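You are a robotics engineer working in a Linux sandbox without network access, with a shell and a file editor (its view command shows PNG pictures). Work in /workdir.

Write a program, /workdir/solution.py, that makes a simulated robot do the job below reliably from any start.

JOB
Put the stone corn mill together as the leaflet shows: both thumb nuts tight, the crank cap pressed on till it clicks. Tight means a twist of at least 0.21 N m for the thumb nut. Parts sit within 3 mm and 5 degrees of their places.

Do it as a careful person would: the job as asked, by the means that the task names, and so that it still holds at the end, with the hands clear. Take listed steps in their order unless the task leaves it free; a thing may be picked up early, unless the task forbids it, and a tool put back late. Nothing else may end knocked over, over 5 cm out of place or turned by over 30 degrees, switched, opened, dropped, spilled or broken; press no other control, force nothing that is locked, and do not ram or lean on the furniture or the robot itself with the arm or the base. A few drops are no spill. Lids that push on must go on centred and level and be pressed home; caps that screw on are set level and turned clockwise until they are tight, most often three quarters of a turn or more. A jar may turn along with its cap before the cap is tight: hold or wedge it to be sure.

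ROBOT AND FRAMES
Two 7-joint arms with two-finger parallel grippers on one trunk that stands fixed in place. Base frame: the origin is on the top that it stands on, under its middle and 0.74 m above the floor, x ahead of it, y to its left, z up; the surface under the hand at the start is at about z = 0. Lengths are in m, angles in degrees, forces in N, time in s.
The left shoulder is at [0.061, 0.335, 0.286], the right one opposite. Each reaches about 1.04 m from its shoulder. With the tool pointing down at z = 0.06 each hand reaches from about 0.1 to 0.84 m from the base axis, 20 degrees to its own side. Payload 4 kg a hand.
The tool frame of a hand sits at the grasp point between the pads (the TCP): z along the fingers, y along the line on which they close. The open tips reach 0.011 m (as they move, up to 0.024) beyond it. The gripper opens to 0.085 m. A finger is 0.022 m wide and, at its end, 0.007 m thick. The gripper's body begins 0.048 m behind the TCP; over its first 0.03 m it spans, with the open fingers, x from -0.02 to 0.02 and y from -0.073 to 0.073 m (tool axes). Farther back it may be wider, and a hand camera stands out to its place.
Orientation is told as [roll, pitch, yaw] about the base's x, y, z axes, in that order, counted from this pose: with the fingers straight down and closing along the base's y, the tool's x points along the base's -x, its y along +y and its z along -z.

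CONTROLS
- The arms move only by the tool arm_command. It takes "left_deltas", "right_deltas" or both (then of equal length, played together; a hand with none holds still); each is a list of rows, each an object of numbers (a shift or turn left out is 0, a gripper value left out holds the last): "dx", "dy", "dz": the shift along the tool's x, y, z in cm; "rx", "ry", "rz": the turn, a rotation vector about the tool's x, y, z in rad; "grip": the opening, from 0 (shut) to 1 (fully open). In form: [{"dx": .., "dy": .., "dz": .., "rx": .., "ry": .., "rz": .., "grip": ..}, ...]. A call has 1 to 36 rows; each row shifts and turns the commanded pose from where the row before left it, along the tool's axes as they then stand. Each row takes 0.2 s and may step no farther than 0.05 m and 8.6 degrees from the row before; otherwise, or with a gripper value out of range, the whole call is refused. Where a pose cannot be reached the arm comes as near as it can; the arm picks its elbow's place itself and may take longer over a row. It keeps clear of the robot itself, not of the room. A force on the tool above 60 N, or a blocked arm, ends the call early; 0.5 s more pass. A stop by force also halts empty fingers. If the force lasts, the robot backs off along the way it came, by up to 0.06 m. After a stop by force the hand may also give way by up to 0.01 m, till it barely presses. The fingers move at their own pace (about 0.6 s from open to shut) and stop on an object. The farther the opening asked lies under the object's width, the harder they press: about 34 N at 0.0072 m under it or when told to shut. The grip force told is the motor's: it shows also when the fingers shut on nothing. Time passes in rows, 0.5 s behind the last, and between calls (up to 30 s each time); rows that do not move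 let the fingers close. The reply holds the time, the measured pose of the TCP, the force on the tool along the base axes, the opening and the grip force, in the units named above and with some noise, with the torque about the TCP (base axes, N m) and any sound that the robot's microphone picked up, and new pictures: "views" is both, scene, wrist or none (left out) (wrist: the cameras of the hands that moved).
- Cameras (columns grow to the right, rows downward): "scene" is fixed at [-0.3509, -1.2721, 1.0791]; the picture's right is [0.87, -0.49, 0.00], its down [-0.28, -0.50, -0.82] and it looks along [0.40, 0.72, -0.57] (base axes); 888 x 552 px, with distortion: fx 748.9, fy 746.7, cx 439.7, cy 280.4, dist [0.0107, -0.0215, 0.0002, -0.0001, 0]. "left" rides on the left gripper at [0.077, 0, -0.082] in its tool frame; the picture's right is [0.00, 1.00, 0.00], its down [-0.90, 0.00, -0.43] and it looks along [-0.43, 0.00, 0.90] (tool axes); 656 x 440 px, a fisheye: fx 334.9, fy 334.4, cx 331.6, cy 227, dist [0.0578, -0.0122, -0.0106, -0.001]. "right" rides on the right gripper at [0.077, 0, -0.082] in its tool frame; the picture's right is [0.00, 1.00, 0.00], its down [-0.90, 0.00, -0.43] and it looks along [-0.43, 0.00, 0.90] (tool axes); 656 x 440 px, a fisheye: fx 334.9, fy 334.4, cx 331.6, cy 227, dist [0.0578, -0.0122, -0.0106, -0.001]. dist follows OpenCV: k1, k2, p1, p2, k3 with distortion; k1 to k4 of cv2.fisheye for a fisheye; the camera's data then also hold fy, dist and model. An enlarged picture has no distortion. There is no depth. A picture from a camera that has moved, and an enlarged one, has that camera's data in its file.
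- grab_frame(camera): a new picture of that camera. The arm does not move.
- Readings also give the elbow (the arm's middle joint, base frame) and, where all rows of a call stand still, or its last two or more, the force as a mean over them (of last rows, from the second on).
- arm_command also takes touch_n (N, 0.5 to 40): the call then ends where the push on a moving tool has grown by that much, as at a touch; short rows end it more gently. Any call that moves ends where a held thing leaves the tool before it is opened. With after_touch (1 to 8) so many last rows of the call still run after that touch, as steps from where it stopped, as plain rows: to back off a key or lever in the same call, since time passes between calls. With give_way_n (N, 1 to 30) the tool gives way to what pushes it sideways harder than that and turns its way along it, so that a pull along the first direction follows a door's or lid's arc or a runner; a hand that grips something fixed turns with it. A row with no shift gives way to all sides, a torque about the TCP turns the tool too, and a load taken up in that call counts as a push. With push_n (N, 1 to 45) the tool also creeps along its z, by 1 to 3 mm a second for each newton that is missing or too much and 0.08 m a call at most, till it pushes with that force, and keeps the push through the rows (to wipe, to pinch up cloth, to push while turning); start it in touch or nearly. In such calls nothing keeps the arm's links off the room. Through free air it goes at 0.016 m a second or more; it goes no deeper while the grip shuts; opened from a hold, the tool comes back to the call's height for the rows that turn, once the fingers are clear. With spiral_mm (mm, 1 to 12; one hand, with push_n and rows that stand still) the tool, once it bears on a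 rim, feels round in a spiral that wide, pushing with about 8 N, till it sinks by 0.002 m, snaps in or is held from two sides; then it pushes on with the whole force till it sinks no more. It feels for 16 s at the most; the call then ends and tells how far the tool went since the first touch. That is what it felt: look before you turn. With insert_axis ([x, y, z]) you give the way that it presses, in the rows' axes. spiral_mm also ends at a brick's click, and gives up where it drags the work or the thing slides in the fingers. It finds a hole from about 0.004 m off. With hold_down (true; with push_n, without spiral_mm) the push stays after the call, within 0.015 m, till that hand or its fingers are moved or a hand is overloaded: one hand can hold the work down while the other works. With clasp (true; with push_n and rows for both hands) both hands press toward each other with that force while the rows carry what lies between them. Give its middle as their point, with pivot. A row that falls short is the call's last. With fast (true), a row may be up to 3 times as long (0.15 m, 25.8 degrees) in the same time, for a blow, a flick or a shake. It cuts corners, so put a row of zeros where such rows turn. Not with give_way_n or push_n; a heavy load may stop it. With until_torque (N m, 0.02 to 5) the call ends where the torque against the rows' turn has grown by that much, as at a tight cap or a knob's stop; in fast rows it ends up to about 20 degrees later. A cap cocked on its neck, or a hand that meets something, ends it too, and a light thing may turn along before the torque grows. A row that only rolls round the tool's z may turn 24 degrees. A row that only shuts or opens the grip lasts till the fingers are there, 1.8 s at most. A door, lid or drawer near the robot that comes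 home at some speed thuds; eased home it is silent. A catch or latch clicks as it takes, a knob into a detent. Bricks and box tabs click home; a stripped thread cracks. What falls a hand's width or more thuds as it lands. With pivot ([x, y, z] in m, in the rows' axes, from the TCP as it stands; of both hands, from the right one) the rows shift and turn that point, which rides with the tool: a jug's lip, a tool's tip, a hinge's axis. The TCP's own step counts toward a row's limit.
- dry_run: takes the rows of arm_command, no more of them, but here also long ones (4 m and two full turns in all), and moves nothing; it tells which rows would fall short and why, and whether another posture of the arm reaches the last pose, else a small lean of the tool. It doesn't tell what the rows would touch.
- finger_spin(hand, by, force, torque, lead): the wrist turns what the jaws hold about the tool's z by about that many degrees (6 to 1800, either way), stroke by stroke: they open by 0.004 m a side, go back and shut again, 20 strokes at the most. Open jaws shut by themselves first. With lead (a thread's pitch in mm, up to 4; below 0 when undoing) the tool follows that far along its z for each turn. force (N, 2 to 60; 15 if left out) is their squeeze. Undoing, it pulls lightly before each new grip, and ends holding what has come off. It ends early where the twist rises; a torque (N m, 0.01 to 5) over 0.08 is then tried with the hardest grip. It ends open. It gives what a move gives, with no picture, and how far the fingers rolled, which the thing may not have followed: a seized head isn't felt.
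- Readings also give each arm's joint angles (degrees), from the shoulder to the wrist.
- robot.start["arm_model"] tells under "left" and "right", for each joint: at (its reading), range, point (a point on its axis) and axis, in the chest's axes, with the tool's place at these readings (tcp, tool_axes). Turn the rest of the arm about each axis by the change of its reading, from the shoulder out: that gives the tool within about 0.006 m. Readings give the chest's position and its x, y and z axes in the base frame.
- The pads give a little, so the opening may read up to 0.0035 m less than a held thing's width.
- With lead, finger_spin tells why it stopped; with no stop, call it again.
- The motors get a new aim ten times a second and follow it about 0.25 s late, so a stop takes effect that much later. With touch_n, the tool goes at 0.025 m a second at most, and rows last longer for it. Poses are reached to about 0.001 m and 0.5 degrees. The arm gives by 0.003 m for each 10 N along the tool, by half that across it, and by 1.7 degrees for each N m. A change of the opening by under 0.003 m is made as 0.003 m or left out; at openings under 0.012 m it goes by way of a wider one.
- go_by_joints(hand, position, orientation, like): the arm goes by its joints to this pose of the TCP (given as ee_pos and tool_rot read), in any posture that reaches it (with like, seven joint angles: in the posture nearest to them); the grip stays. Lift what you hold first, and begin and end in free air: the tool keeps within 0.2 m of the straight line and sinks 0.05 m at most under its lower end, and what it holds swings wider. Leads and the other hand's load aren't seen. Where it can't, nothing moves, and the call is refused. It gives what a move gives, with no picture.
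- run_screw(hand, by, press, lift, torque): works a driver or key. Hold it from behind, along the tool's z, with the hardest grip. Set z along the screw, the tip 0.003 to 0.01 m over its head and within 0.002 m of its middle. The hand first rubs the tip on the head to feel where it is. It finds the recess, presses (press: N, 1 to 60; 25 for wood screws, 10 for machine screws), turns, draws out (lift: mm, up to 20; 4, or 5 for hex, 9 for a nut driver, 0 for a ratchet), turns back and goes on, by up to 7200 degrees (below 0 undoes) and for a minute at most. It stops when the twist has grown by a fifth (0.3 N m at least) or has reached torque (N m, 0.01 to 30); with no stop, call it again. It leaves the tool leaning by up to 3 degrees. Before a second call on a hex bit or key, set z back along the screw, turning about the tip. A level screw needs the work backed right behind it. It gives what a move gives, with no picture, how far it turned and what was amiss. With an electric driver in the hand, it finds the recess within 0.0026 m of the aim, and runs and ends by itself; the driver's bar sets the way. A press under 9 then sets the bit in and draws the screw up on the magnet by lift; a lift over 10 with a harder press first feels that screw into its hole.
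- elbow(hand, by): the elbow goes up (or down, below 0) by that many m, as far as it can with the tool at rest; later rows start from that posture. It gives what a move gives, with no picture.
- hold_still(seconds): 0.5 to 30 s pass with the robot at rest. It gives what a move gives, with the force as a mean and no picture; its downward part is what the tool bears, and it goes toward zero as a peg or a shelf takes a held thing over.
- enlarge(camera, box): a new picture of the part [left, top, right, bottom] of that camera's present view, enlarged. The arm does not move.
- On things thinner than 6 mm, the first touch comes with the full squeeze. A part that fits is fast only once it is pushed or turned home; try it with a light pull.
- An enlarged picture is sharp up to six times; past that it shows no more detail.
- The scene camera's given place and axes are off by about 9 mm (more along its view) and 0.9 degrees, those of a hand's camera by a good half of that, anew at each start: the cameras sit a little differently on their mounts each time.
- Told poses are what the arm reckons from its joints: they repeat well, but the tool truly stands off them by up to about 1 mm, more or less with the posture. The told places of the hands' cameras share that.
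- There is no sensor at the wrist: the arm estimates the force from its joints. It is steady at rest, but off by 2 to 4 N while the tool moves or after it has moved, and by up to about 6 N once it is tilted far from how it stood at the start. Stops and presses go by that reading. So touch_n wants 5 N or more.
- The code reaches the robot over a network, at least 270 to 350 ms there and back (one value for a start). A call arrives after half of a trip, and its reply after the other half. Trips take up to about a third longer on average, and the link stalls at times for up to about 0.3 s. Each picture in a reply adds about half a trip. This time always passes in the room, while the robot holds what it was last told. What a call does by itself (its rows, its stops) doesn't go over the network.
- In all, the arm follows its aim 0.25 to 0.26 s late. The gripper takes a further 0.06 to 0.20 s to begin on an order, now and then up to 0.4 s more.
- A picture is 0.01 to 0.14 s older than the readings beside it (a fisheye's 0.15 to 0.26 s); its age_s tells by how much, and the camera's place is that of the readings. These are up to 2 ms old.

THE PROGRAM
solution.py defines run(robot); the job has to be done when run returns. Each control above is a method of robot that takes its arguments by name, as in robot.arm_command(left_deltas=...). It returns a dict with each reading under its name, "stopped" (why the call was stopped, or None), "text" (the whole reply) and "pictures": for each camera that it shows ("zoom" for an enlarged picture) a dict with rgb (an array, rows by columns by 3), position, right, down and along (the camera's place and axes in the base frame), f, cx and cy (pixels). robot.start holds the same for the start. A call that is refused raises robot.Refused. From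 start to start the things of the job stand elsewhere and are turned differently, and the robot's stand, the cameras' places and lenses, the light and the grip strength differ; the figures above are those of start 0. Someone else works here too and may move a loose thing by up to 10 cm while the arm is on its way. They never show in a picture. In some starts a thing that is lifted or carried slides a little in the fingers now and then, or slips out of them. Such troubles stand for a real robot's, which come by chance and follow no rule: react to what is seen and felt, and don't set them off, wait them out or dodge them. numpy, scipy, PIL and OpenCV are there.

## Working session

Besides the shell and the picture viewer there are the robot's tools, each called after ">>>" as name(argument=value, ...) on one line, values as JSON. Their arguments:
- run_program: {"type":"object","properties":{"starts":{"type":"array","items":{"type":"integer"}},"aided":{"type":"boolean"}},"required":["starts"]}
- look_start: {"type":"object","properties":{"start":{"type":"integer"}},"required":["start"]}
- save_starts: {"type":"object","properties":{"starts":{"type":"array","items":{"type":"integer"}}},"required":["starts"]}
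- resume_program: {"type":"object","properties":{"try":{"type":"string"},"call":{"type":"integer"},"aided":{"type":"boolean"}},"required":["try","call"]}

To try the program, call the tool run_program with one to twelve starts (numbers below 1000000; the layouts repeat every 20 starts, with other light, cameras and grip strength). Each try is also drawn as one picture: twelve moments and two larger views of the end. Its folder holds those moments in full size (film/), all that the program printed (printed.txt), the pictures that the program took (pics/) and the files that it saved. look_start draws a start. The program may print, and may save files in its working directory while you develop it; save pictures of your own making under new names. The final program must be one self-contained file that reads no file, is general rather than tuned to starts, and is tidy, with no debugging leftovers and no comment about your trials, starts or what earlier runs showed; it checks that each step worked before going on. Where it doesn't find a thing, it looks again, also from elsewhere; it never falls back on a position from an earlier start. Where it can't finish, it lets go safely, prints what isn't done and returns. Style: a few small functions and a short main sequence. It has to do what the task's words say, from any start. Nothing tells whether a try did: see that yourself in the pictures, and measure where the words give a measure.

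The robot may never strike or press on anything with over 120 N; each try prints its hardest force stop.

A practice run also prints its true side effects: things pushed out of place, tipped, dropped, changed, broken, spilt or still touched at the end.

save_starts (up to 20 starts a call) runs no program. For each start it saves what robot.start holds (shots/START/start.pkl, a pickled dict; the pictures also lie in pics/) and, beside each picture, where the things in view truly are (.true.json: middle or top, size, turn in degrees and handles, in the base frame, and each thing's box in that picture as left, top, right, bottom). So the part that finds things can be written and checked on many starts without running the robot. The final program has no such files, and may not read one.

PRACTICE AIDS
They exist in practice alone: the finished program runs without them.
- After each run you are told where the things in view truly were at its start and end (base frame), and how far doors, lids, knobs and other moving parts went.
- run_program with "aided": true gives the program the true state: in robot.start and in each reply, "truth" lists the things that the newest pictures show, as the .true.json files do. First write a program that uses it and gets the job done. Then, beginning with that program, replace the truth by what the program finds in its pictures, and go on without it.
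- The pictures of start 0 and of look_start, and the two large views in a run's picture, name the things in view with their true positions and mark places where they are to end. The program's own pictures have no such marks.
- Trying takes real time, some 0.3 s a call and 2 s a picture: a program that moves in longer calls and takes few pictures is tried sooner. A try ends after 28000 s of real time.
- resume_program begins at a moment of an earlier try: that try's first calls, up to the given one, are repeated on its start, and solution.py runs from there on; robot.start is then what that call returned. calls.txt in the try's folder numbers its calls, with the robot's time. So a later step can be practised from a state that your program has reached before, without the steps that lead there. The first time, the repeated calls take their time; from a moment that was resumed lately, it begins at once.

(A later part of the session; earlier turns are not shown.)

>>> run_program(starts=[560,561,562,564,565,567,569,571], aided=true)

```text
start 560: the program ran to its end; ended at 679 s after 233 calls; force stops 0; side effects: none; picture: runs/048_start560/film.png
truly, at the start (base frame, m): masa pan middle [0.52, 0.31, 0.027], turned -158.0 degrees; mill spindle middle [0.482, 0.125, 0.097], turned -90.0 degrees; lower millstone middle [0.277, 0.275, 0.029], turned -90.0 degrees; upper millstone middle [0.277, 0.14, 0.03], turned -90.0 degrees; feed worm middle [0.503, -0.019, 0.041], turned 131.0 degrees; spacer sleeve middle [0.376, -0.242, 0.03], turned -102.0 degrees; spacer sleeve middle [0.223, -0.338, 0.03], turned 103.0 degrees; mill hopper middle [0.462, -0.302, 0.035], turned -90.0 degrees; mill crank middle [0.332, -0.297, 0.034], turned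 -90.0 degrees; thumb nut middle [0.281, -0.338, 0.021], turned 169.0 degrees; thumb nut middle [0.311, -0.396, 0.021], turned 57.0 degrees; crank cap middle [0.25, -0.087, 0.02], turned -166.0 degrees; mill leaflet middle [0.663, -0.078, 0.133], turned -88.0 degrees; mill foot middle [0.372, -0.04, 0.078], turned -90.0 degrees; white parts board middle [0.372, -0.04, 0.024], turned -90.0 degrees; red salsa jar middle [0.252, -0.535, 0.036], turned -100.0 degrees
truly, at the end (base frame, m): masa pan middle [0.52, 0.31, 0.027], turned -158.0 degrees; mill spindle middle [0.482, 0.125, 0.097], turned -90.0 degrees; lower millstone middle [0.277, 0.275, 0.029], turned -90.0 degrees; upper millstone middle [0.277, 0.14, 0.03], turned -90.0 degrees; feed worm middle [0.503, -0.019, 0.041], turned 131.0 degrees; spacer sleeve middle [0.376, -0.242, 0.03], turned -102.0 degrees; spacer sleeve middle [0.223, -0.338, 0.03], turned 103.0 degrees; mill hopper middle [0.462, -0.302, 0.035], turned -90.0 degrees; mill crank middle [0.497, -0.116, 0.024], turned -86.0 degrees; thumb nut middle [0.281, -0.338, 0.021], turned 169.0 degrees; thumb nut middle [0.311, -0.396, 0.021], turned 57.0 degrees; crank cap middle [0.25, -0.087, 0.02], turned -166.0 degrees; red salsa jar middle [0.252, -0.535, 0.036], turned -100.0 degrees; green salsa jar middle [0.272, -0.625, 0.036], turned -98.0 degrees; masa flour box middle [0.292, -0.73, 0.038], turned -7.0 degrees
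toppled (forced)
the crank is not in the fingers
something is in the way of the fingers at the crank
the crank is not where it was
there is no way to take the crank
the crank is not where it was
something is in the way of the fingers at the crank
the left arm did not get where it was to go

start 561: the program ran to its end; ended at 568 s after 194 calls; force stops 0; side effects: none; picture: runs/048_start561/film.png
truly, at the start (base frame, m): masa pan middle [0.42, 0.276, 0.027], turned -126.0 degrees; mill spindle middle [0.432, 0.075, 0.097], turned -90.0 degrees; lower millstone middle [0.227, 0.225, 0.029], turned -90.0 degrees; upper millstone middle [0.227, 0.09, 0.03], turned -90.0 degrees; feed worm middle [0.475, -0.173, 0.041], turned 57.0 degrees; spacer sleeve middle [0.323, -0.343, 0.03], turned -155.0 degrees; spacer sleeve middle [0.173, -0.242, 0.03], turned -36.0 degrees; mill hopper middle [0.412, -0.352, 0.035], turned -90.0 degrees; mill crank middle [0.282, -0.347, 0.034], turned -90.0 degrees; thumb nut middle [0.214, -0.254, 0.021], turned -92.0 degrees; thumb nut middle [0.324, -0.409, 0.021], turned -74.0 degrees; crank cap middle [0.208, 0.007, 0.02], turned -153.0 degrees; mill leaflet middle [0.613, -0.081, 0.133], turned -90.0 degrees; mill foot middle [0.322, -0.09, 0.078], turned -90.0 degrees; white parts board middle [0.322, -0.09, 0.024], turned -90.0 degrees; red salsa jar middle [0.202, -0.585, 0.036], turned -100.0 degrees
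truly, at the end (base frame, m): masa pan middle [0.42, 0.276, 0.027], turned -126.0 degrees; mill spindle middle [0.432, 0.075, 0.097], turned -90.0 degrees; lower millstone middle [0.227, 0.225, 0.029], turned -90.0 degrees; upper millstone middle [0.227, 0.09, 0.03], turned -90.0 degrees; feed worm middle [0.475, -0.173, 0.041], turned 57.0 degrees; spacer sleeve middle [0.323, -0.343, 0.03], turned -155.0 degrees; spacer sleeve middle [0.173, -0.242, 0.03], turned -36.0 degrees; mill hopper middle [0.412, -0.352, 0.035], turned -90.0 degrees; mill crank middle [0.17, -0.113, 0.024], turned -83.0 degrees; thumb nut middle [0.214, -0.254, 0.021], turned -92.0 degrees; thumb nut middle [0.324, -0.409, 0.021], turned -74.0 degrees; crank cap middle [0.208, 0.007, 0.02], turned -153.0 degrees; red salsa jar middle [0.202, -0.585, 0.036], turned -100.0 degrees; green salsa jar middle [0.222, -0.675, 0.036], turned -98.0 degrees; masa flour box middle [0.242, -0.78, 0.038], turned -7.0 degrees
toppled (forced)
the crank is not where it was
the part slipped out of the fingers
the crank is not where it was
the left arm did not get where it was to go

start 562: the program ran to its end; ended at 287 s after 110 calls; force stops 0; side effects: none; picture: runs/048_start562/film.png
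truly, at the start (base frame, m): masa pan middle [0.469, 0.311, 0.027], turned -137.0 degrees; mill spindle middle [0.482, 0.125, 0.097], turned -90.0 degrees; lower millstone middle [0.278, 0.312, 0.029], turned -173.0 degrees; upper millstone middle [0.277, 0.14, 0.03], turned -90.0 degrees; feed worm middle [0.372, -0.199, 0.041], turned -10.0 degrees; spacer sleeve middle [0.291, -0.309, 0.03], turned 37.0 degrees; spacer sleeve middle [0.453, -0.262, 0.03], turned -4.0 degrees; mill hopper middle [0.493, -0.357, 0.035], turned 0.0 degrees; mill crank middle [0.262, -0.382, 0.034], turned -149.0 degrees; thumb nut middle [0.254, -0.05, 0.021], turned -77.0 degrees; thumb nut middle [0.267, -0.161, 0.021], turned 177.0 degrees; crank cap middle [0.223, -0.138, 0.02], turned 92.0 degrees; mill foot middle [0.372, -0.04, 0.078], turned -90.0 degrees; white parts board middle [0.372, -0.04, 0.024], turned -90.0 degrees; mill leaflet middle [0.676, -0.061, 0.133], turned -89.0 degrees
truly, at the end (base frame, m): masa pan middle [0.469, 0.311, 0.027], turned -137.0 degrees; mill spindle middle [0.482, 0.125, 0.097], turned -90.0 degrees; lower millstone middle [0.278, 0.312, 0.029], turned -173.0 degrees; upper millstone middle [0.277, 0.14, 0.03], turned -90.0 degrees; feed worm middle [0.372, -0.199, 0.041], turned -10.0 degrees; spacer sleeve middle [0.291, -0.309, 0.03], turned 37.0 degrees; spacer sleeve middle [0.453, -0.262, 0.03], turned -4.0 degrees; mill hopper middle [0.493, -0.357, 0.035], turned 0.0 degrees; mill crank middle [0.317, -0.389, 0.034], turned -133.0 degrees; thumb nut middle [0.254, -0.05, 0.021], turned -77.0 degrees; thumb nut middle [0.267, -0.161, 0.021], turned 177.0 degrees; crank cap middle [0.223, -0.138, 0.02], turned 92.0 degrees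; red salsa jar middle [0.252, -0.535, 0.036], turned -100.0 degrees; green salsa jar middle [0.272, -0.625, 0.036], turned -98.0 degrees; masa flour box middle [0.292, -0.73, 0.038], turned -7.0 degrees
the crank is not in the fingers

start 564: the program ran to its end; ended at 312 s after 124 calls; force stops 0; side effects: none; picture: runs/048_start564/film.png
truly, at the start (base frame, m): masa pan middle [0.453, 0.285, 0.027], turned -179.0 degrees; mill spindle middle [0.482, 0.125, 0.097], turned -90.0 degrees; lower millstone middle [0.286, 0.294, 0.029], turned -104.0 degrees; upper millstone middle [0.277, 0.14, 0.03], turned -90.0 degrees; feed worm middle [0.526, 0.019, 0.041], turned 92.0 degrees; spacer sleeve middle [0.255, -0.026, 0.03], turned -94.0 degrees; spacer sleeve middle [0.246, -0.121, 0.03], turned -138.0 degrees; mill hopper middle [0.492, -0.346, 0.035], turned -91.0 degrees; mill crank middle [0.34, -0.395, 0.034], turned -45.0 degrees; thumb nut middle [0.297, -0.295, 0.021], turned -52.0 degrees; thumb nut middle [0.39, -0.305, 0.021], turned -71.0 degrees; crank cap middle [0.321, -0.227, 0.02], turned 2.0 degrees; mill foot middle [0.372, -0.04, 0.078], turned -90.0 degrees; mill leaflet middle [0.671, 0.082, 0.133], turned -90.0 degrees; white parts board middle [0.372, -0.04, 0.024], turned -90.0 degrees
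truly, at the end (base frame, m): masa pan middle [0.453, 0.285, 0.027], turned -179.0 degrees; mill spindle middle [0.482, 0.125, 0.097], turned -90.0 degrees; lower millstone middle [0.286, 0.294, 0.029], turned -104.0 degrees; upper millstone middle [0.277, 0.14, 0.03], turned -90.0 degrees; feed worm middle [0.526, 0.019, 0.041], turned 91.0 degrees; spacer sleeve middle [0.255, -0.026, 0.03], turned -94.0 degrees; spacer sleeve middle [0.246, -0.121, 0.03], turned -139.0 degrees; mill hopper middle [0.492, -0.346, 0.035], turned -92.0 degrees; mill crank middle [0.341, -0.39, 0.034], turned -135.0 degrees; thumb nut middle [0.297, -0.295, 0.021], turned -52.0 degrees; thumb nut middle [0.39, -0.305, 0.021], turned -71.0 degrees; crank cap middle [0.321, -0.227, 0.02], turned 2.0 degrees; red salsa jar middle [0.252, -0.535, 0.036], turned -100.0 degrees; green salsa jar middle [0.272, -0.625, 0.036], turned -98.0 degrees; masa flour box middle [0.292, -0.73, 0.038], turned -7.0 degrees; mill leaflet middle [0.671, 0.082, 0.133], turned -90.0 degrees
the crank is not in the fingers

start 565: the program ran to its end; ended at 423 s after 153 calls; force stops 0; side effects: none; picture: runs/048_start565/film.png
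truly, at the start (base frame, m): masa pan middle [0.509, 0.295, 0.027], turned 109.0 degrees; mill spindle middle [0.482, 0.125, 0.097], turned -90.0 degrees; lower millstone middle [0.269, 0.309, 0.029], turned 14.0 degrees; upper millstone middle [0.277, 0.14, 0.03], turned -90.0 degrees; feed worm middle [0.51, -0.022, 0.041], turned 129.0 degrees; spacer sleeve middle [0.251, -0.407, 0.03], turned 176.0 degrees; spacer sleeve middle [0.232, -0.236, 0.03], turned -15.0 degrees; mill hopper middle [0.485, -0.366, 0.035], turned -151.0 degrees; mill crank middle [0.332, -0.297, 0.034], turned -90.0 degrees; thumb nut middle [0.276, -0.329, 0.021], turned -138.0 degrees; thumb nut middle [0.31, -0.391, 0.021], turned -16.0 degrees; crank cap middle [0.257, 0.03, 0.02], turned -41.0 degrees; mill foot middle [0.372, -0.04, 0.078], turned -90.0 degrees; white parts board middle [0.372, -0.04, 0.024], turned -90.0 degrees; mill leaflet middle [0.662, -0.04, 0.133], turned -90.0 degrees
truly, at the end (base frame, m): masa pan middle [0.509, 0.295, 0.027], turned 109.0 degrees; mill spindle middle [0.482, 0.125, 0.097], turned -90.0 degrees; lower millstone middle [0.269, 0.309, 0.029], turned 14.0 degrees; upper millstone middle [0.277, 0.14, 0.03], turned -90.0 degrees; feed worm middle [0.51, -0.022, 0.041], turned 129.0 degrees; spacer sleeve middle [0.251, -0.407, 0.03], turned 176.0 degrees; spacer sleeve middle [0.232, -0.236, 0.03], turned -15.0 degrees; mill hopper middle [0.485, -0.366, 0.035], turned -151.0 degrees; mill crank middle [0.453, -0.22, 0.034], turned 0.0 degrees; thumb nut middle [0.276, -0.329, 0.021], turned -138.0 degrees; thumb nut middle [0.31, -0.391, 0.021], turned -16.0 degrees; crank cap middle [0.257, 0.03, 0.02], turned -41.0 degrees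; red salsa jar middle [0.252, -0.535, 0.036], turned -100.0 degrees; green salsa jar middle [0.272, -0.625, 0.036], turned -98.0 degrees; masa flour box middle [0.292, -0.73, 0.038], turned -7.0 degrees
toppled (forced)
the crank is not in the fingers

start 567: the program ran to its end; ended at 405 s after 151 calls; force stops 0; side effects: none; picture: runs/048_start567/film.png
truly, at the start (base frame, m): masa pan middle [0.442, 0.255, 0.027], turned -90.0 degrees; mill spindle middle [0.482, 0.125, 0.097], turned -90.0 degrees; lower millstone middle [0.227, 0.318, 0.029], turned -26.0 degrees; upper millstone middle [0.248, 0.178, 0.03], turned -84.0 degrees; feed worm middle [0.526, -0.008, 0.041], turned -65.0 degrees; spacer sleeve middle [0.353, 0.122, 0.03], turned -28.0 degrees; spacer sleeve middle [0.227, -0.026, 0.03], turned -51.0 degrees; mill hopper middle [0.45, -0.405, 0.035], turned -85.0 degrees; mill crank middle [0.404, -0.249, 0.034], turned 13.0 degrees; thumb nut middle [0.289, -0.279, 0.021], turned 162.0 degrees; thumb nut middle [0.223, -0.356, 0.021], turned 2.0 degrees; crank cap middle [0.27, -0.36, 0.02], turned 52.0 degrees; mill foot middle [0.372, -0.04, 0.078], turned -90.0 degrees; white parts board middle [0.372, -0.04, 0.024], turned -90.0 degrees; mill leaflet middle [0.665, -0.046, 0.133], turned -93.0 degrees
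truly, at the end (base frame, m): masa pan middle [0.442, 0.255, 0.027], turned -90.0 degrees; mill spindle middle [0.482, 0.125, 0.097], turned -90.0 degrees; lower millstone middle [0.227, 0.318, 0.029], turned -26.0 degrees; upper millstone middle [0.248, 0.178, 0.03], turned -84.0 degrees; feed worm middle [0.526, -0.008, 0.041], turned -65.0 degrees; spacer sleeve middle [0.353, 0.122, 0.03], turned -28.0 degrees; spacer sleeve middle [0.227, -0.026, 0.03], turned -51.0 degrees; mill hopper middle [0.451, -0.41, 0.035], turned -88.0 degrees; mill crank middle [0.453, -0.242, 0.034], turned 0.0 degrees; thumb nut middle [0.289, -0.279, 0.021], turned 162.0 degrees; thumb nut middle [0.223, -0.356, 0.021], turned 2.0 degrees; crank cap middle [0.27, -0.36, 0.02], turned 52.0 degrees; red salsa jar middle [0.252, -0.535, 0.036], turned -100.0 degrees; green salsa jar middle [0.272, -0.625, 0.036], turned -98.0 degrees; masa flour box middle [0.292, -0.73, 0.038], turned -7.0 degrees
toppled (forced)
the crank is not in the fingers

start 569: the program ran to its end; ended at 403 s after 149 calls; force stops 0; side effects: none; picture: runs/048_start569/film.png
truly, at the start (base frame, m): masa pan middle [0.48, 0.314, 0.027], turned 27.0 degrees; mill spindle middle [0.482, 0.125, 0.097], turned -90.0 degrees; lower millstone middle [0.225, 0.31, 0.029], turned -35.0 degrees; upper millstone middle [0.277, 0.14, 0.03], turned -90.0 degrees; feed worm middle [0.492, 0.027, 0.041], turned -87.0 degrees; spacer sleeve middle [0.247, -0.062, 0.03], turned 0.0 degrees; spacer sleeve middle [0.277, -0.261, 0.03], turned -63.0 degrees; mill hopper middle [0.462, -0.302, 0.035], turned -90.0 degrees; mill crank middle [0.333, -0.315, 0.034], turned -4.0 degrees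; thumb nut middle [0.267, -0.187, 0.021], turned 16.0 degrees; thumb nut middle [0.302, -0.375, 0.021], turned 38.0 degrees; crank cap middle [0.247, -0.002, 0.02], turned -61.0 degrees; mill foot middle [0.372, -0.04, 0.078], turned -90.0 degrees; white parts board middle [0.372, -0.04, 0.024], turned -90.0 degrees; mill leaflet middle [0.659, -0.039, 0.133], turned -91.0 degrees
truly, at the end (base frame, m): masa pan middle [0.48, 0.314, 0.027], turned 27.0 degrees; mill spindle middle [0.482, 0.125, 0.097], turned -90.0 degrees; lower millstone middle [0.225, 0.31, 0.029], turned -35.0 degrees; upper millstone middle [0.277, 0.14, 0.03], turned -90.0 degrees; feed worm middle [0.492, 0.027, 0.041], turned -87.0 degrees; spacer sleeve middle [0.247, -0.062, 0.03], turned 0.0 degrees; spacer sleeve middle [0.277, -0.261, 0.03], turned -63.0 degrees; mill hopper middle [0.463, -0.302, 0.035], turned -90.0 degrees; mill crank middle [0.522, -0.151, 0.034], turned 46.0 degrees; thumb nut middle [0.267, -0.187, 0.021], turned 16.0 degrees; thumb nut middle [0.302, -0.375, 0.021], turned 38.0 degrees; crank cap middle [0.247, -0.002, 0.02], turned -61.0 degrees; red salsa jar middle [0.252, -0.535, 0.036], turned -100.0 degrees; green salsa jar middle [0.272, -0.625, 0.036], turned -98.0 degrees; masa flour box middle [0.292, -0.73, 0.038], turned -7.0 degrees
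toppled (forced)
the crank is not where it was

start 571: the program ran to its end; ended at 841 s after 283 calls; force stops 0; side effects: none; picture: runs/048_start571/film.png
truly, at the start (base frame, m): masa pan middle [0.442, 0.305, 0.027], turned -90.0 degrees; mill spindle middle [0.482, 0.175, 0.097], turned -90.0 degrees; lower millstone middle [0.25, 0.352, 0.029], turned 145.0 degrees; upper millstone middle [0.277, 0.19, 0.03], turned -90.0 degrees; feed worm middle [0.525, 0.202, 0.041], turned 5.0 degrees; spacer sleeve middle [0.293, -0.284, 0.03], turned 116.0 degrees; spacer sleeve middle [0.226, -0.075, 0.03], turned -38.0 degrees; mill hopper middle [0.462, -0.252, 0.035], turned -90.0 degrees; mill crank middle [0.321, -0.182, 0.034], turned 26.0 degrees; thumb nut middle [0.31, -0.332, 0.021], turned -30.0 degrees; thumb nut middle [0.247, -0.281, 0.021], turned 170.0 degrees; crank cap middle [0.228, -0.185, 0.02], turned 91.0 degrees; mill foot middle [0.372, 0.01, 0.078], turned -90.0 degrees; white parts board middle [0.372, 0.01, 0.024], turned -90.0 degrees; mill leaflet middle [0.653, 0.015, 0.133], turned -91.0 degrees
truly, at the end (base frame, m): masa pan middle [0.442, 0.305, 0.027], turned -90.0 degrees; mill spindle middle [0.482, 0.175, 0.097], turned -90.0 degrees; lower millstone middle [0.25, 0.352, 0.029], turned 145.0 degrees; upper millstone middle [0.277, 0.19, 0.03], turned -90.0 degrees; feed worm middle [0.525, 0.202, 0.041], turned 5.0 degrees; spacer sleeve middle [0.293, -0.284, 0.03], turned 116.0 degrees; spacer sleeve middle [0.226, -0.075, 0.03], turned -38.0 degrees; mill hopper middle [0.462, -0.252, 0.035], turned -90.0 degrees; mill crank middle [0.521, -0.02, 0.034], turned -45.0 degrees; thumb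 nut middle [0.31, -0.332, 0.021], turned -30.0 degrees; thumb nut middle [0.247, -0.281, 0.021], turned 170.0 degrees; crank cap middle [0.228, -0.185, 0.02], turned 91.0 degrees; red salsa jar middle [0.252, -0.485, 0.036], turned -100.0 degrees; green salsa jar middle [0.272, -0.575, 0.036], turned -98.0 degrees; masa flour box middle [0.292, -0.68, 0.038], turned -7.0 degrees; mill foot middle [0.372, 0.01, 0.078], turned -90.0 degrees
toppled (forced)
the crank is not where it was
the crank is not in the fingers
there is no way to take the crank
the crank is not where it was
the crank was not found
```

```bash
cd /workdir; for s in 560 561 565 567 569 571; do echo == $s; awk '/===== trial/{f=1} f' runs/048_start$s/log.txt | grep -E "NOW|RESULT|PRINT|true-seen|grip.: 0.0|stopped" | cut -c1-215 | head -22; done
```

```text
== 560
    (o057) [true-seen [0.8, -1.6, 0.0] tilt 0 yaw -90 seen -90]    locate 0.66 [-0.78, -0.4] -0.08
#60 t163 r {'grip': 0.0} p[336.6, -336.0, 64.5] d[-0.2, 0.2, 0.3] F[-1, -1, 1] w25.9 ey-0.39 q[-20, 41, -26, 113, 18, 57, -19]  
PRINT toppled (forced)
NOW mill crank [0.499, -0.212, 0.024] yaw -46.0 tilt 87
NOW crank cap [0.25, -0.087, 0.02] yaw -166.0 tilt 0
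    (o092) [true-seen [-14.7, -18.4, -10.0] tilt 87 yaw -46 seen -40]    locate 0.41 [0.34, 0.88] -0.17
#95 t269 r {'grip': 0.0} p[482.0, -167.3, 37.5] d[-0.1, -0.1, 0.1] F[0, -1, 0] w13.3 ey-0.27 q[5, 44, -24, 104, 28, 38, 95]  
PRINT the crank is not in the fingers
    (o120) [true-seen [-0.5, -1.4, 1.7] tilt 77 yaw -40 seen -40]    locate 0.53 [-0.0, 0.13] 0.77
#123 t358 r {'grip': 0.0} p[538.1, -232.4, 41.2] d[0.1, -0.0, 0.0] F[0, 0, 1] w25.5 ey-0.25 q[9, 43, -4, 97, 5, 40, 34]  
    (o126) [true-seen [-0.4, -0.9, 1.7] tilt 78 yaw -85 seen -84]    in hand 0.45 [-0.19, 0.0, -0.01] [0.03, -0.84, -1.27]
#128 t369 r {'touch_n': 7} p[499.5, -157.4, 42.2] d[0.3, -0.8, 61.1] F[0, 0, 0] w25.5 ey-0.17 q[26, 41, 7, 102, -8, 37, -12] stopped in row 12 (right hand): TOUCH's line, as far along as  
    (o134) [true-seen [0.1, -0.6, -0.3] tilt 87 yaw -86 seen -86]    locate 0.68 [-2.17, 0.08] -0.19
#136 t402 l {'touch_n': 10} p[479.4, -158.3, 55.8] d[0.7, -0.6, 13.2] F[0, -4, 1] w38.1 ey0.05 q[71, 54, 10, 84, 51, 39, -110] stopped in row 2 (left hand): TOUCH's line, as far along as th 
PRINT something is in the way of the fingers at the crank
    (o146) [true-seen [-15.0, 85.5, -0.3] tilt 87 yaw -86 seen -32]    locate 0.35 [5.06, 2.75] 0.56
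PRINT the crank is not where it was
PRINT there is no way to take the crank
NOW mill crank [0.497, -0.116, 0.024] yaw -86.0 tilt 87
NOW crank cap [0.25, -0.087, 0.02] yaw -166.0 tilt 0
    (o185) [true-seen [-39.5, -7.8, -10.0] tilt 87 yaw -86 seen -58]    locate 0.36 [2.86, 0.56] 11.91
PRINT the crank is not where it was
== 561
    (o056) [true-seen [-0.1, -1.3, -0.0] tilt 0 yaw -90 seen -90]    locate 0.66 [0.17, -0.68] -0.16
#59 t162 r {'grip': 0.0} p[288.3, -386.6, 64.8] d[0.4, 0.1, 0.5] F[2, 0, 2] w25.8 ey-0.26 q[-3, 34, 8, 122, 0, 48, 11]  
PRINT toppled (forced)
NOW mill crank [0.432, -0.032, 0.024] yaw -91.0 tilt 87
NOW crank cap [0.208, 0.007, 0.02] yaw -153.0 tilt 0
    (o089) [true-seen [-12.8, -0.5, -10.0] tilt 87 yaw -91 seen -91]    locate 0.39 [-4.22, -0.5] -11.37
PRINT the crank is not where it was
    (o114) [true-seen [1.5, -1.5, -0.3] tilt 87 yaw -91 seen -92]    locate 0.67 [-1.11, -0.06] -0.31
#117 t345 l {'grip': 0.0} p[412.8, -71.3, 43.8] d[-0.1, -0.3, 0.3] F[2, 1, 0] w25.8 ey0.16 q[62, 44, -1, 107, 66, 30, 60]  
#119 t352 l  p[201.1, -152.3, 160.0] d[-0.3, -0.5, 79.4] F[-2, 0, 0] w0.0 ey0.22 q[32, 69, -44, 61, -10, 91, 119] stopped in row 19 (left hand): the held thing left the tool; the commanded pose is now the measured o
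PRINT the part slipped out of the fingers
NOW mill crank [0.17, -0.113, 0.024] yaw -82.0 tilt 87
NOW crank cap [0.208, 0.007, 0.02] yaw -153.0 tilt 0
    (o145) [true-seen [-20.8, -13.4, -10.0] tilt 87 yaw -82 seen -75]    locate 0.34 [2.06, 7.93] 0.18
PRINT the crank is not where it was
    (o169) [true-seen [1.4, -0.9, -0.3] tilt 87 yaw -82 seen -82]    locate 0.64 [-1.62, -2.72] -4.77
#172 t522 l {'grip': 0.0} p[158.7, -154.7, 43.5] d[0.5, 0.1, 0.1] F[2, -1, 0] w25.8 ey0.10 q[91, 50, -9, 93, 45, 56, 43]  
PRINT the left arm did not get where it was to go
RESULT gave up on the crank
RESULT the left arm did not get where it was to go
    (o182) [true-seen [1.4, -0.9, 0.8] tilt 85 yaw -82 seen -83]    in hand 0.64 [0.42, -0.24, 1.39] [0.37, 3.42, 0.13]
#184 t548 l {'touch_n': 7} p[156.9, -155.4, 42.4] d[-0.4, -0.3, 58.1] F[2, 0, 1] w25.8 ey0.09 q[94, 51, -7, 92, 45, 58, 42] stopped in row 12 (left hand): TOUCH's line, as far along as t 
== 565
    (o057) [true-seen [-0.0, -1.6, 0.0] tilt 0 yaw -90 seen -90]    locate 0.69 [-0.07, -0.43] 0.14
#60 t164 r {'grip': 0.0} p[338.0, -336.6, 64.6] d[0.0, -0.1, 0.3] F[1, 1, 2] w25.9 ey-0.32 q[-6, 38, -7, 113, 5, 54, -4]  
PRINT toppled (forced)
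NOW mill crank [0.434, -0.252, 0.024] yaw -1.0 tilt 87
NOW crank cap [0.257, 0.03, 0.02] yaw -41.0 tilt 0
    (o092) [true-seen [1.5, -14.8, -10.0] tilt 87 yaw -1 seen -1]    locate 0.51 [-0.46, -2.81] -5.52
#95 t271 r {'grip': 0.0} p[392.0, -236.4, 37.7] d[0.4, 0.3, 0.2] F[0, 3, 1] w13.3 ey-0.25 q[12, 33, -5, 125, 8, 22, -24]  
PRINT the crank is not in the fingers
    (o120) [true-seen [-0.1, 1.4, -0.3] tilt 87 yaw 0 seen -0]    locate 0.74 [-0.33, -2.87] 0.42
#123 t358 r {'grip': 0.0} p[474.6, -270.9, 43.7] d[-0.3, -0.0, 0.4] F[-1, 2, 1] w25.9 ey-0.35 q[-10, 43, 4, 111, -48, 45, -36]  
    (o126) [true-seen [1.0, 0.2, -0.5] tilt 3 yaw 0 seen 0]    in hand 0.77 [-0.14, 0.03, 0.16] [0.26, 1.03, 0.29]
#128 t369 r {'touch_n': 7} p[493.6, -200.7, 52.6] d[-0.7, 0.1, 61.7] F[0, 0, 3] w25.9 ey0.07 q[64, 74, 46, 74, 3, 78, -123] stopped in row 12 (right hand): TOUCH's line, as far along as  
    (o135) [true-seen [0.3, -1.1, 0.0] tilt 0 yaw 0 seen -0]    locate 0.93 [-0.26, 0.27] -0.11
#138 t396 r {'grip': 0.0} p[410.9, -220.2, 37.4] d[-0.6, -0.3, 0.0] F[-1, 1, 0] w22.7 ey-0.25 q[12, 35, -7, 121, 9, 25, -26]  
    (o141) [true-seen [0.5, -0.6, 0.7] tilt 0 yaw 0 seen 0]    in hand 0.87 [-0.42, -0.03, 0.15] [-0.05, -0.65, -0.36]
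#143 t406 r {'touch_n': 7} p[410.7, -220.0, 37.2] d[-0.3, -0.2, 59.4] F[1, 2, 2] w22.7 ey-0.24 q[13, 35, -6, 121, 9, 24, -26] stopped in row 12 (right hand): TOUCH's line, as far along as  
RESULT crank taken in its proper grip
== 567
    (o056) [true-seen [1.3, -0.2, -0.0] tilt 0 yaw 13 seen 13]    locate 0.76 [0.66, 0.21] -2.35
#59 t159 r {'grip': 0.0} p[441.6, -233.8, 64.0] d[0.2, 0.2, -0.1] F[0, 0, 1] w26.0 ey-0.14 q[37, 38, 7, 112, 29, 43, -132]  
PRINT toppled (forced)
NOW mill crank [0.393, -0.271, 0.024] yaw -1.0 tilt 87
NOW crank cap [0.27, -0.36, 0.02] yaw 51.0 tilt 0
    (o090) [true-seen [1.4, -7.1, -10.0] tilt 87 yaw -1 seen -5]    locate 0.42 [-1.21, -6.12] -10.33
#93 t256 r {'grip': 0.0} p[350.1, -260.6, 37.3] d[-0.5, -0.3, -0.1] F[0, 0, 2] w12.8 ey-0.26 q[9, 31, -5, 134, 9, 16, -27]  
PRINT the crank is not in the fingers
    (o118) [true-seen [0.6, 1.1, -0.3] tilt 87 yaw -5 seen -5]    locate 0.79 [-0.97, -5.24] -4.22
#121 t342 r {'grip': 0.0} p[429.0, -299.6, 43.5] d[0.2, 0.4, 0.1] F[2, -1, -2] w26.0 ey-0.38 q[-19, 40, 0, 121, -50, 39, -31]  
    (o124) [true-seen [0.8, 0.2, -1.4] tilt 3 yaw 0 seen 0]    in hand 0.76 [-0.21, -0.02, -0.16] [-0.05, 1.02, 0.02]
#126 t354 r {'touch_n': 7} p[492.3, -222.6, 51.8] d[-0.1, -0.9, 61.3] F[0, 1, 5] w26.0 ey0.07 q[64, 74, 47, 79, 3, 74, -123] stopped in row 12 (right hand): TOUCH's line, as far along as  
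    (o133) [true-seen [1.0, -0.2, -0.0] tilt 0 yaw 0 seen -0]    locate 0.93 [-0.49, -1.11] -0.24
#136 t380 r {'grip': 0.0} p[409.6, -241.5, 37.0] d[-0.2, 0.0, -0.2] F[-1, 1, 2] w22.8 ey-0.26 q[10, 34, -6, 122, 8, 24, -23]  
    (o139) [true-seen [0.8, 0.2, 0.4] tilt 0 yaw 0 seen -0]    in hand 0.8 [-0.15, 0.02, -0.24] [0.1, -0.54, -0.08]
#141 t389 r {'touch_n': 7} p[410.7, -241.5, 37.0] d[0.9, -0.0, 60.5] F[-1, -1, 2] w22.8 ey-0.25 q[10, 34, -5, 123, 8, 23, -23] stopped in row 12 (right hand): TOUCH's line, as far along as  
RESULT crank taken in its proper grip
== 569
    (o057) [true-seen [1.1, 0.0, 0.0] tilt 0 yaw -4 seen -5]    locate 0.72 [-0.95, -1.76] 0.46
#60 t161 r {'grip': 0.0} p[373.2, -312.7, 64.6] d[-0.0, -0.2, 0.2] F[-1, 0, 2] w26.0 ey-0.16 q[35, 34, 14, 124, 25, 37, -138]  
PRINT toppled (forced)
NOW mill crank [0.365, -0.308, 0.024] yaw 134.0 tilt 87
NOW crank cap [0.247, -0.002, 0.02] yaw -61.0 tilt 0
    (o090) [true-seen [20.7, 12.1, -10.0] tilt 87 yaw 134 seen 137]    locate 0.3 [-7.61, 0.06] -7.78
PRINT the crank is not where it was
    (o115) [true-seen [-1.2, 0.0, -0.3] tilt 87 yaw 134 seen 133]    locate 0.73 [-0.82, -0.81] -0.74
#118 t336 r {'grip': 0.0} p[349.7, -266.4, 44.1] d[-0.2, 0.4, 0.5] F[0, -1, 2] w26.0 ey-0.20 q[18, 44, -6, 108, 16, 58, 7]  
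    (o121) [true-seen [0.6, 1.1, -1.1] tilt 3 yaw 45 seen 45]    in hand 0.72 [-0.04, 0.09, -0.37] [-0.12, 0.48, 0.09]
#123 t350 r {'touch_n': 7} p[537.0, -107.8, 52.9] d[0.6, 0.1, 62.9] F[-2, 2, 5] w26.0 ey0.12 q[87, 75, 56, 96, 8, 38, -108] stopped in row 12 (right hand): TOUCH's line, as far along as  
    (o131) [true-seen [1.1, 1.3, -0.0] tilt 0 yaw 46 seen 46]    locate 0.86 [1.23, -1.82] 0.53
#134 t377 r {'grip': 0.0} p[492.9, -181.5, 37.9] d[-0.1, 0.2, 0.4] F[0, 1, 1] w22.7 ey-0.24 q[11, 42, -12, 103, 13, 36, 15]  
    (o137) [true-seen [0.1, 1.9, 0.4] tilt 0 yaw 45 seen 45]    in hand 0.8 [-0.15, -0.01, -0.18] [-0.02, -0.48, 0.55]
#139 t387 r {'touch_n': 7} p[492.8, -182.0, 37.8] d[-0.2, -0.3, 60.3] F[-2, 0, -1] w22.7 ey-0.25 q[10, 42, -13, 104, 15, 35, 14] stopped in row 13 (right hand): TOUCH's line, as far along as  
RESULT crank taken in its proper grip
== 571
    (o056) [true-seen [0.8, -0.4, 0.0] tilt 0 yaw 26 seen 26]    locate 0.84 [-0.54, -1.77] 1.36
#59 t160 r {'grip': 0.0} p[359.0, -168.5, 64.1] d[-0.3, 0.0, -0.0] F[3, 1, 0] w26.0 ey-0.45 q[-22, 43, -42, 122, 5, 30, 100]  
PRINT toppled (forced)
NOW mill crank [0.324, -0.192, 0.024] yaw -89.0 tilt 87
NOW crank cap [0.228, -0.185, 0.02] yaw 91.0 tilt 0
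    (o089) [true-seen [24.1, -1.5, -10.0] tilt 87 yaw -89 seen -95]    locate 0.38 [-2.3, -1.66] -0.28
PRINT the crank is not where it was
    (o114) [true-seen [-0.9, -0.3, -0.3] tilt 87 yaw -89 seen -90]    locate 0.68 [-0.14, -0.8] -0.56
#117 t335 l {'grip': 0.0} p[328.5, -232.6, 41.1] d[0.2, 0.0, 0.0] F[0, 0, 1] w25.6 ey0.02 q[59, 58, -12, 64, 12, 59, -72]  
    (o120) [true-seen [-0.7, 0.4, -0.1] tilt 87 yaw -178 seen -178]    in hand 0.68 [0.02, 0.03, -0.01] [0.07, 3.33, -0.27]
#122 t346 l {'touch_n': 7} p[315.6, -188.1, 41.8] d[-0.4, -0.3, 60.7] F[-1, 0, 3] w25.6 ey0.05 q[49, 58, -32, 72, 32, 62, 5] stopped in row 12 (left hand): TOUCH's line, as far along as t 
    (o128) [true-seen [-0.4, 1.0, -0.3] tilt 87 yaw -179 seen -179]    locate 0.72 [-0.74, -0.06] 0.36
#131 t382 r {'grip': 0.0} p[315.8, -204.7, 42.3] d[-0.1, 0.1, -0.2] F[2, 0, 0] w0.0 ey-0.38 q[-6, 43, 13, 141, -78, 48, 8]  
PRINT the crank is not in the fingers
PRINT there is no way to take the crank
    (o146) [true-seen [6.6, 48.9, -0.3] tilt 87 yaw 168 seen -119]    locate 0.18 [-8.84, 2.73] -15.08
PRINT the crank is not where it was
NOW mill crank [0.312, -0.141, 0.024] yaw 168.0 tilt 87
NOW crank cap [0.228, -0.185, 0.02] yaw 91.0 tilt 0
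PRINT the crank was not found
    (o231) [true-seen [-0.5, 2.6, -0.3] tilt 87 yaw 168 seen 169]    locate 0.59 [-1.96, -1.86] 5.07
#234 t711 l {'grip': 0.0} p[271.7, -138.8, 41.5] d[0.1, -0.1, 0.3] F[0, 0, 2] w25.6 ey0.09 q[48, 50, -30, 91, 31, 48, 11]  
```

```bash
cd /workdir && ls && cat final.sh build.sh && cp final_v4.py solution.py && wc -l final_v4.py && diff -r src src_bak8
```

```text
__pycache__
base.py
build.sh
cal0.py
cal1.py
cam0_left.npy
cam0_right.npy
cam1_left_cam.npy
cam1_left_tcp.npy
cam1_right_cam.npy
cam1_right_tcp.npy
cases.pkl
dev.py
dims.py
dims2.py
dims3.py
ex1.py
ex2.py
ex3.py
ex4.py
final.sh
final_v1.py
final_v2.py
final_v3.py
final_v4.py
fk.py
hough.py
hough2.py
k0.py
lg.sh
m1.py
m10.py
m11.py
m12.py
m13.py
m14.py
m15.py
m2.py
m3.py
m4.py
m5.py
m6.py
m7.py
m8.py
m9.py
mt0.pkl
pics
runs
sheet.py
shots
slips.sh
solution.py
src
src_bak1
src_bak2
src_bak3
src_bak4
src_bak5
src_bak6
src_bak7
src_bak8
st1.py
st2.py
st3.py
st4.py
st5.py
start0
state_045_start521.pkl
state_047_start551.pkl
sv.py
t1.py
t10.py
t10b.py
t11.py
t12.py
t13.py
t14.py
t15.py
t16.py
t17.py
t18.py
t19.py
t2.py
t20.py
t21.py
t22.py
t23.py
t24.py
t25.py
t26.py
t27.py
t28.py
t29.py
t3.py
t30.py
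t31.py
t32.py
t33.py
t34.py
t35.py
t36.py
t37.py
t38.py
t39.py
t4.py
t40.py
t41.py
t42.py
t43.py
t44.py
t45.py
t46.py
t47.py
t5.py
t6.py
t7.py
t8.py
t8b.py
t9.py
v
v0.py
#!/bin/bash
# final.sh : build without the development aids
cat src/[a-h]_*.py | grep -v '^ *note(' > solution.py
python3 -m py_compile solution.py && python3 -m pyflakes solution.py 2>/dev/null; wc -l solution.py
#!/bin/bash
# build.sh [main.py] : development build
cat src/[a-h]_*.py src/y_debug.py $1 > solution.py
python3 -m py_compile solution.py
1226 final_v4.py
diff -r src/b_shapes.py src_bak8/b_shapes.py
77d76
<     spins: tuple = (0,)  # and how it may then be turned about its own axis
85,86c84,86
<         yield from (upright((0, 0, BOARD + 0.018), yaw) for yaw in (range(0, 360, 15) if self.yaws else [0]))
<         for tilt, yaw, spin in product(self.leans, range(0, 360, 15), self.spins):
---
>         spins = range(0, 360 // len(self.yaws), 30) if self.yaws else [0]
>         yield from (upright((0, 0, BOARD + 0.018), spin) for spin in spins)
>         for tilt, yaw, spin in product(self.leans, range(0, 360, 15), spins):
108c108
<              yaws=(90, 270), turns=(0, 3, -3), leans=(15, 30), spins=tuple(range(0, 180, 30))),
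---
>              yaws=(90, 270), turns=(0, 3, -3), leans=(15, 30)),
112,113c112
<              Grip((82, 0, 16), 26), yaws=(180,), turns=(0, 3, -3, 6, -6, 9, -9, 12, -12), spins=(90, 270),
<              toppled=(CRANK, (RED, Block((0, -3, 2), (84, 3, 3))))),
---
>              Grip((82, 0, 16), 26), yaws=(180,), turns=(0, 3, -3, 6, -6, 9, -9, 12, -12), leans=()),
diff -r src/e_plan.py src_bak8/e_plan.py
140a141
>         yaws = (135, 180, 225) if part.yaws else range(0, 360, 15)
143,145c144
<             yaws = range(0, 360, 45) if lying(part.pose) else (135, 180, 225)
<             return sorted((spot @ upright((0, 0, 0), yaw) for spot in spots for yaw in yaws), key=cost)[:12 * count]
<         yaws = range(0, 360, 15)
---
>             return sorted((spot @ upright((0, 0, 0), yaw) for spot in spots for yaw in yaws), key=cost)[:12]
diff -r src/f_job.py src_bak8/f_job.py
90,92c90,91
<         middle, margin = apply(pose, skin(shape)).mean(0), 0.024
<         guesses = [upright(middle + slide * pose[:3, 2], turn) @ frame(-middle) @ pose for slide, turn
<                    in product((0, 0.007, -0.007, 0.014, -0.014), (0, 5, -5, 10, -10, 15, -15))]
---
>         guesses, margin = [pose @ frame((0, 0, 0.03 + slide), (turn, 0, 0)) @ frame((0, 0, -0.03)) for slide, turn
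>                            in product((0, 0.007, -0.007, 0.014, -0.014), (0, 8, -8, 16, -16))], 0.024
192c191
<     grip = part.spare or part.grip
---
>     grip, nearby = part.spare or part.grip, bench.free_places(part)
194c193
<         yield grip, bench.free_places(part)
---
>         yield grip, nearby
196,203c195,200
<     points, obstacles, places = skin(part.shape), bench.obstacles(but=part), bench.free_places(part, 25)[::2]
<     slanted = SideGrip((*grip.at[:2], points[:, 2].max() * 1000 - 8), grip.width, (40, 50, -40, -50, -60))
<     yield slanted, places
<     middle, spot = apply(part.pose, points).mean(0), apply(places[0], points).mean(0)
<     turned = [upright((*spot[:2], middle[2]), turn) @ frame(-middle) @ part.pose for turn in range(0, 360, 45)]
<     yield SideGrip(slanted.at, grip.width, (90, -90)), [
<         pose for pose in turned if bench.clearance(apply(pose, points), obstacles) > 0.004
<         and bench.choose(part, slanted, lambda hand: places, pose)]
---
>     slanted = SideGrip((0, 0, skin(part.shape)[:, 2].max() * 1000 - 8), grip.width, (40, 50, -40, -50, -60))
>     anywhere = bench.free_places(part, 25)[::2]
>     yield slanted, anywhere
>     turned = [place @ frame((0, 0, part.pose[2, 3] - BOARD), (0, -90, 0)) for place in nearby[::3]]
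>     yield SideGrip(grip.at, grip.width, (90, -90)), [
>         pose for pose in turned if bench.choose(part, slanted, lambda hand: anywhere, pose)]
```

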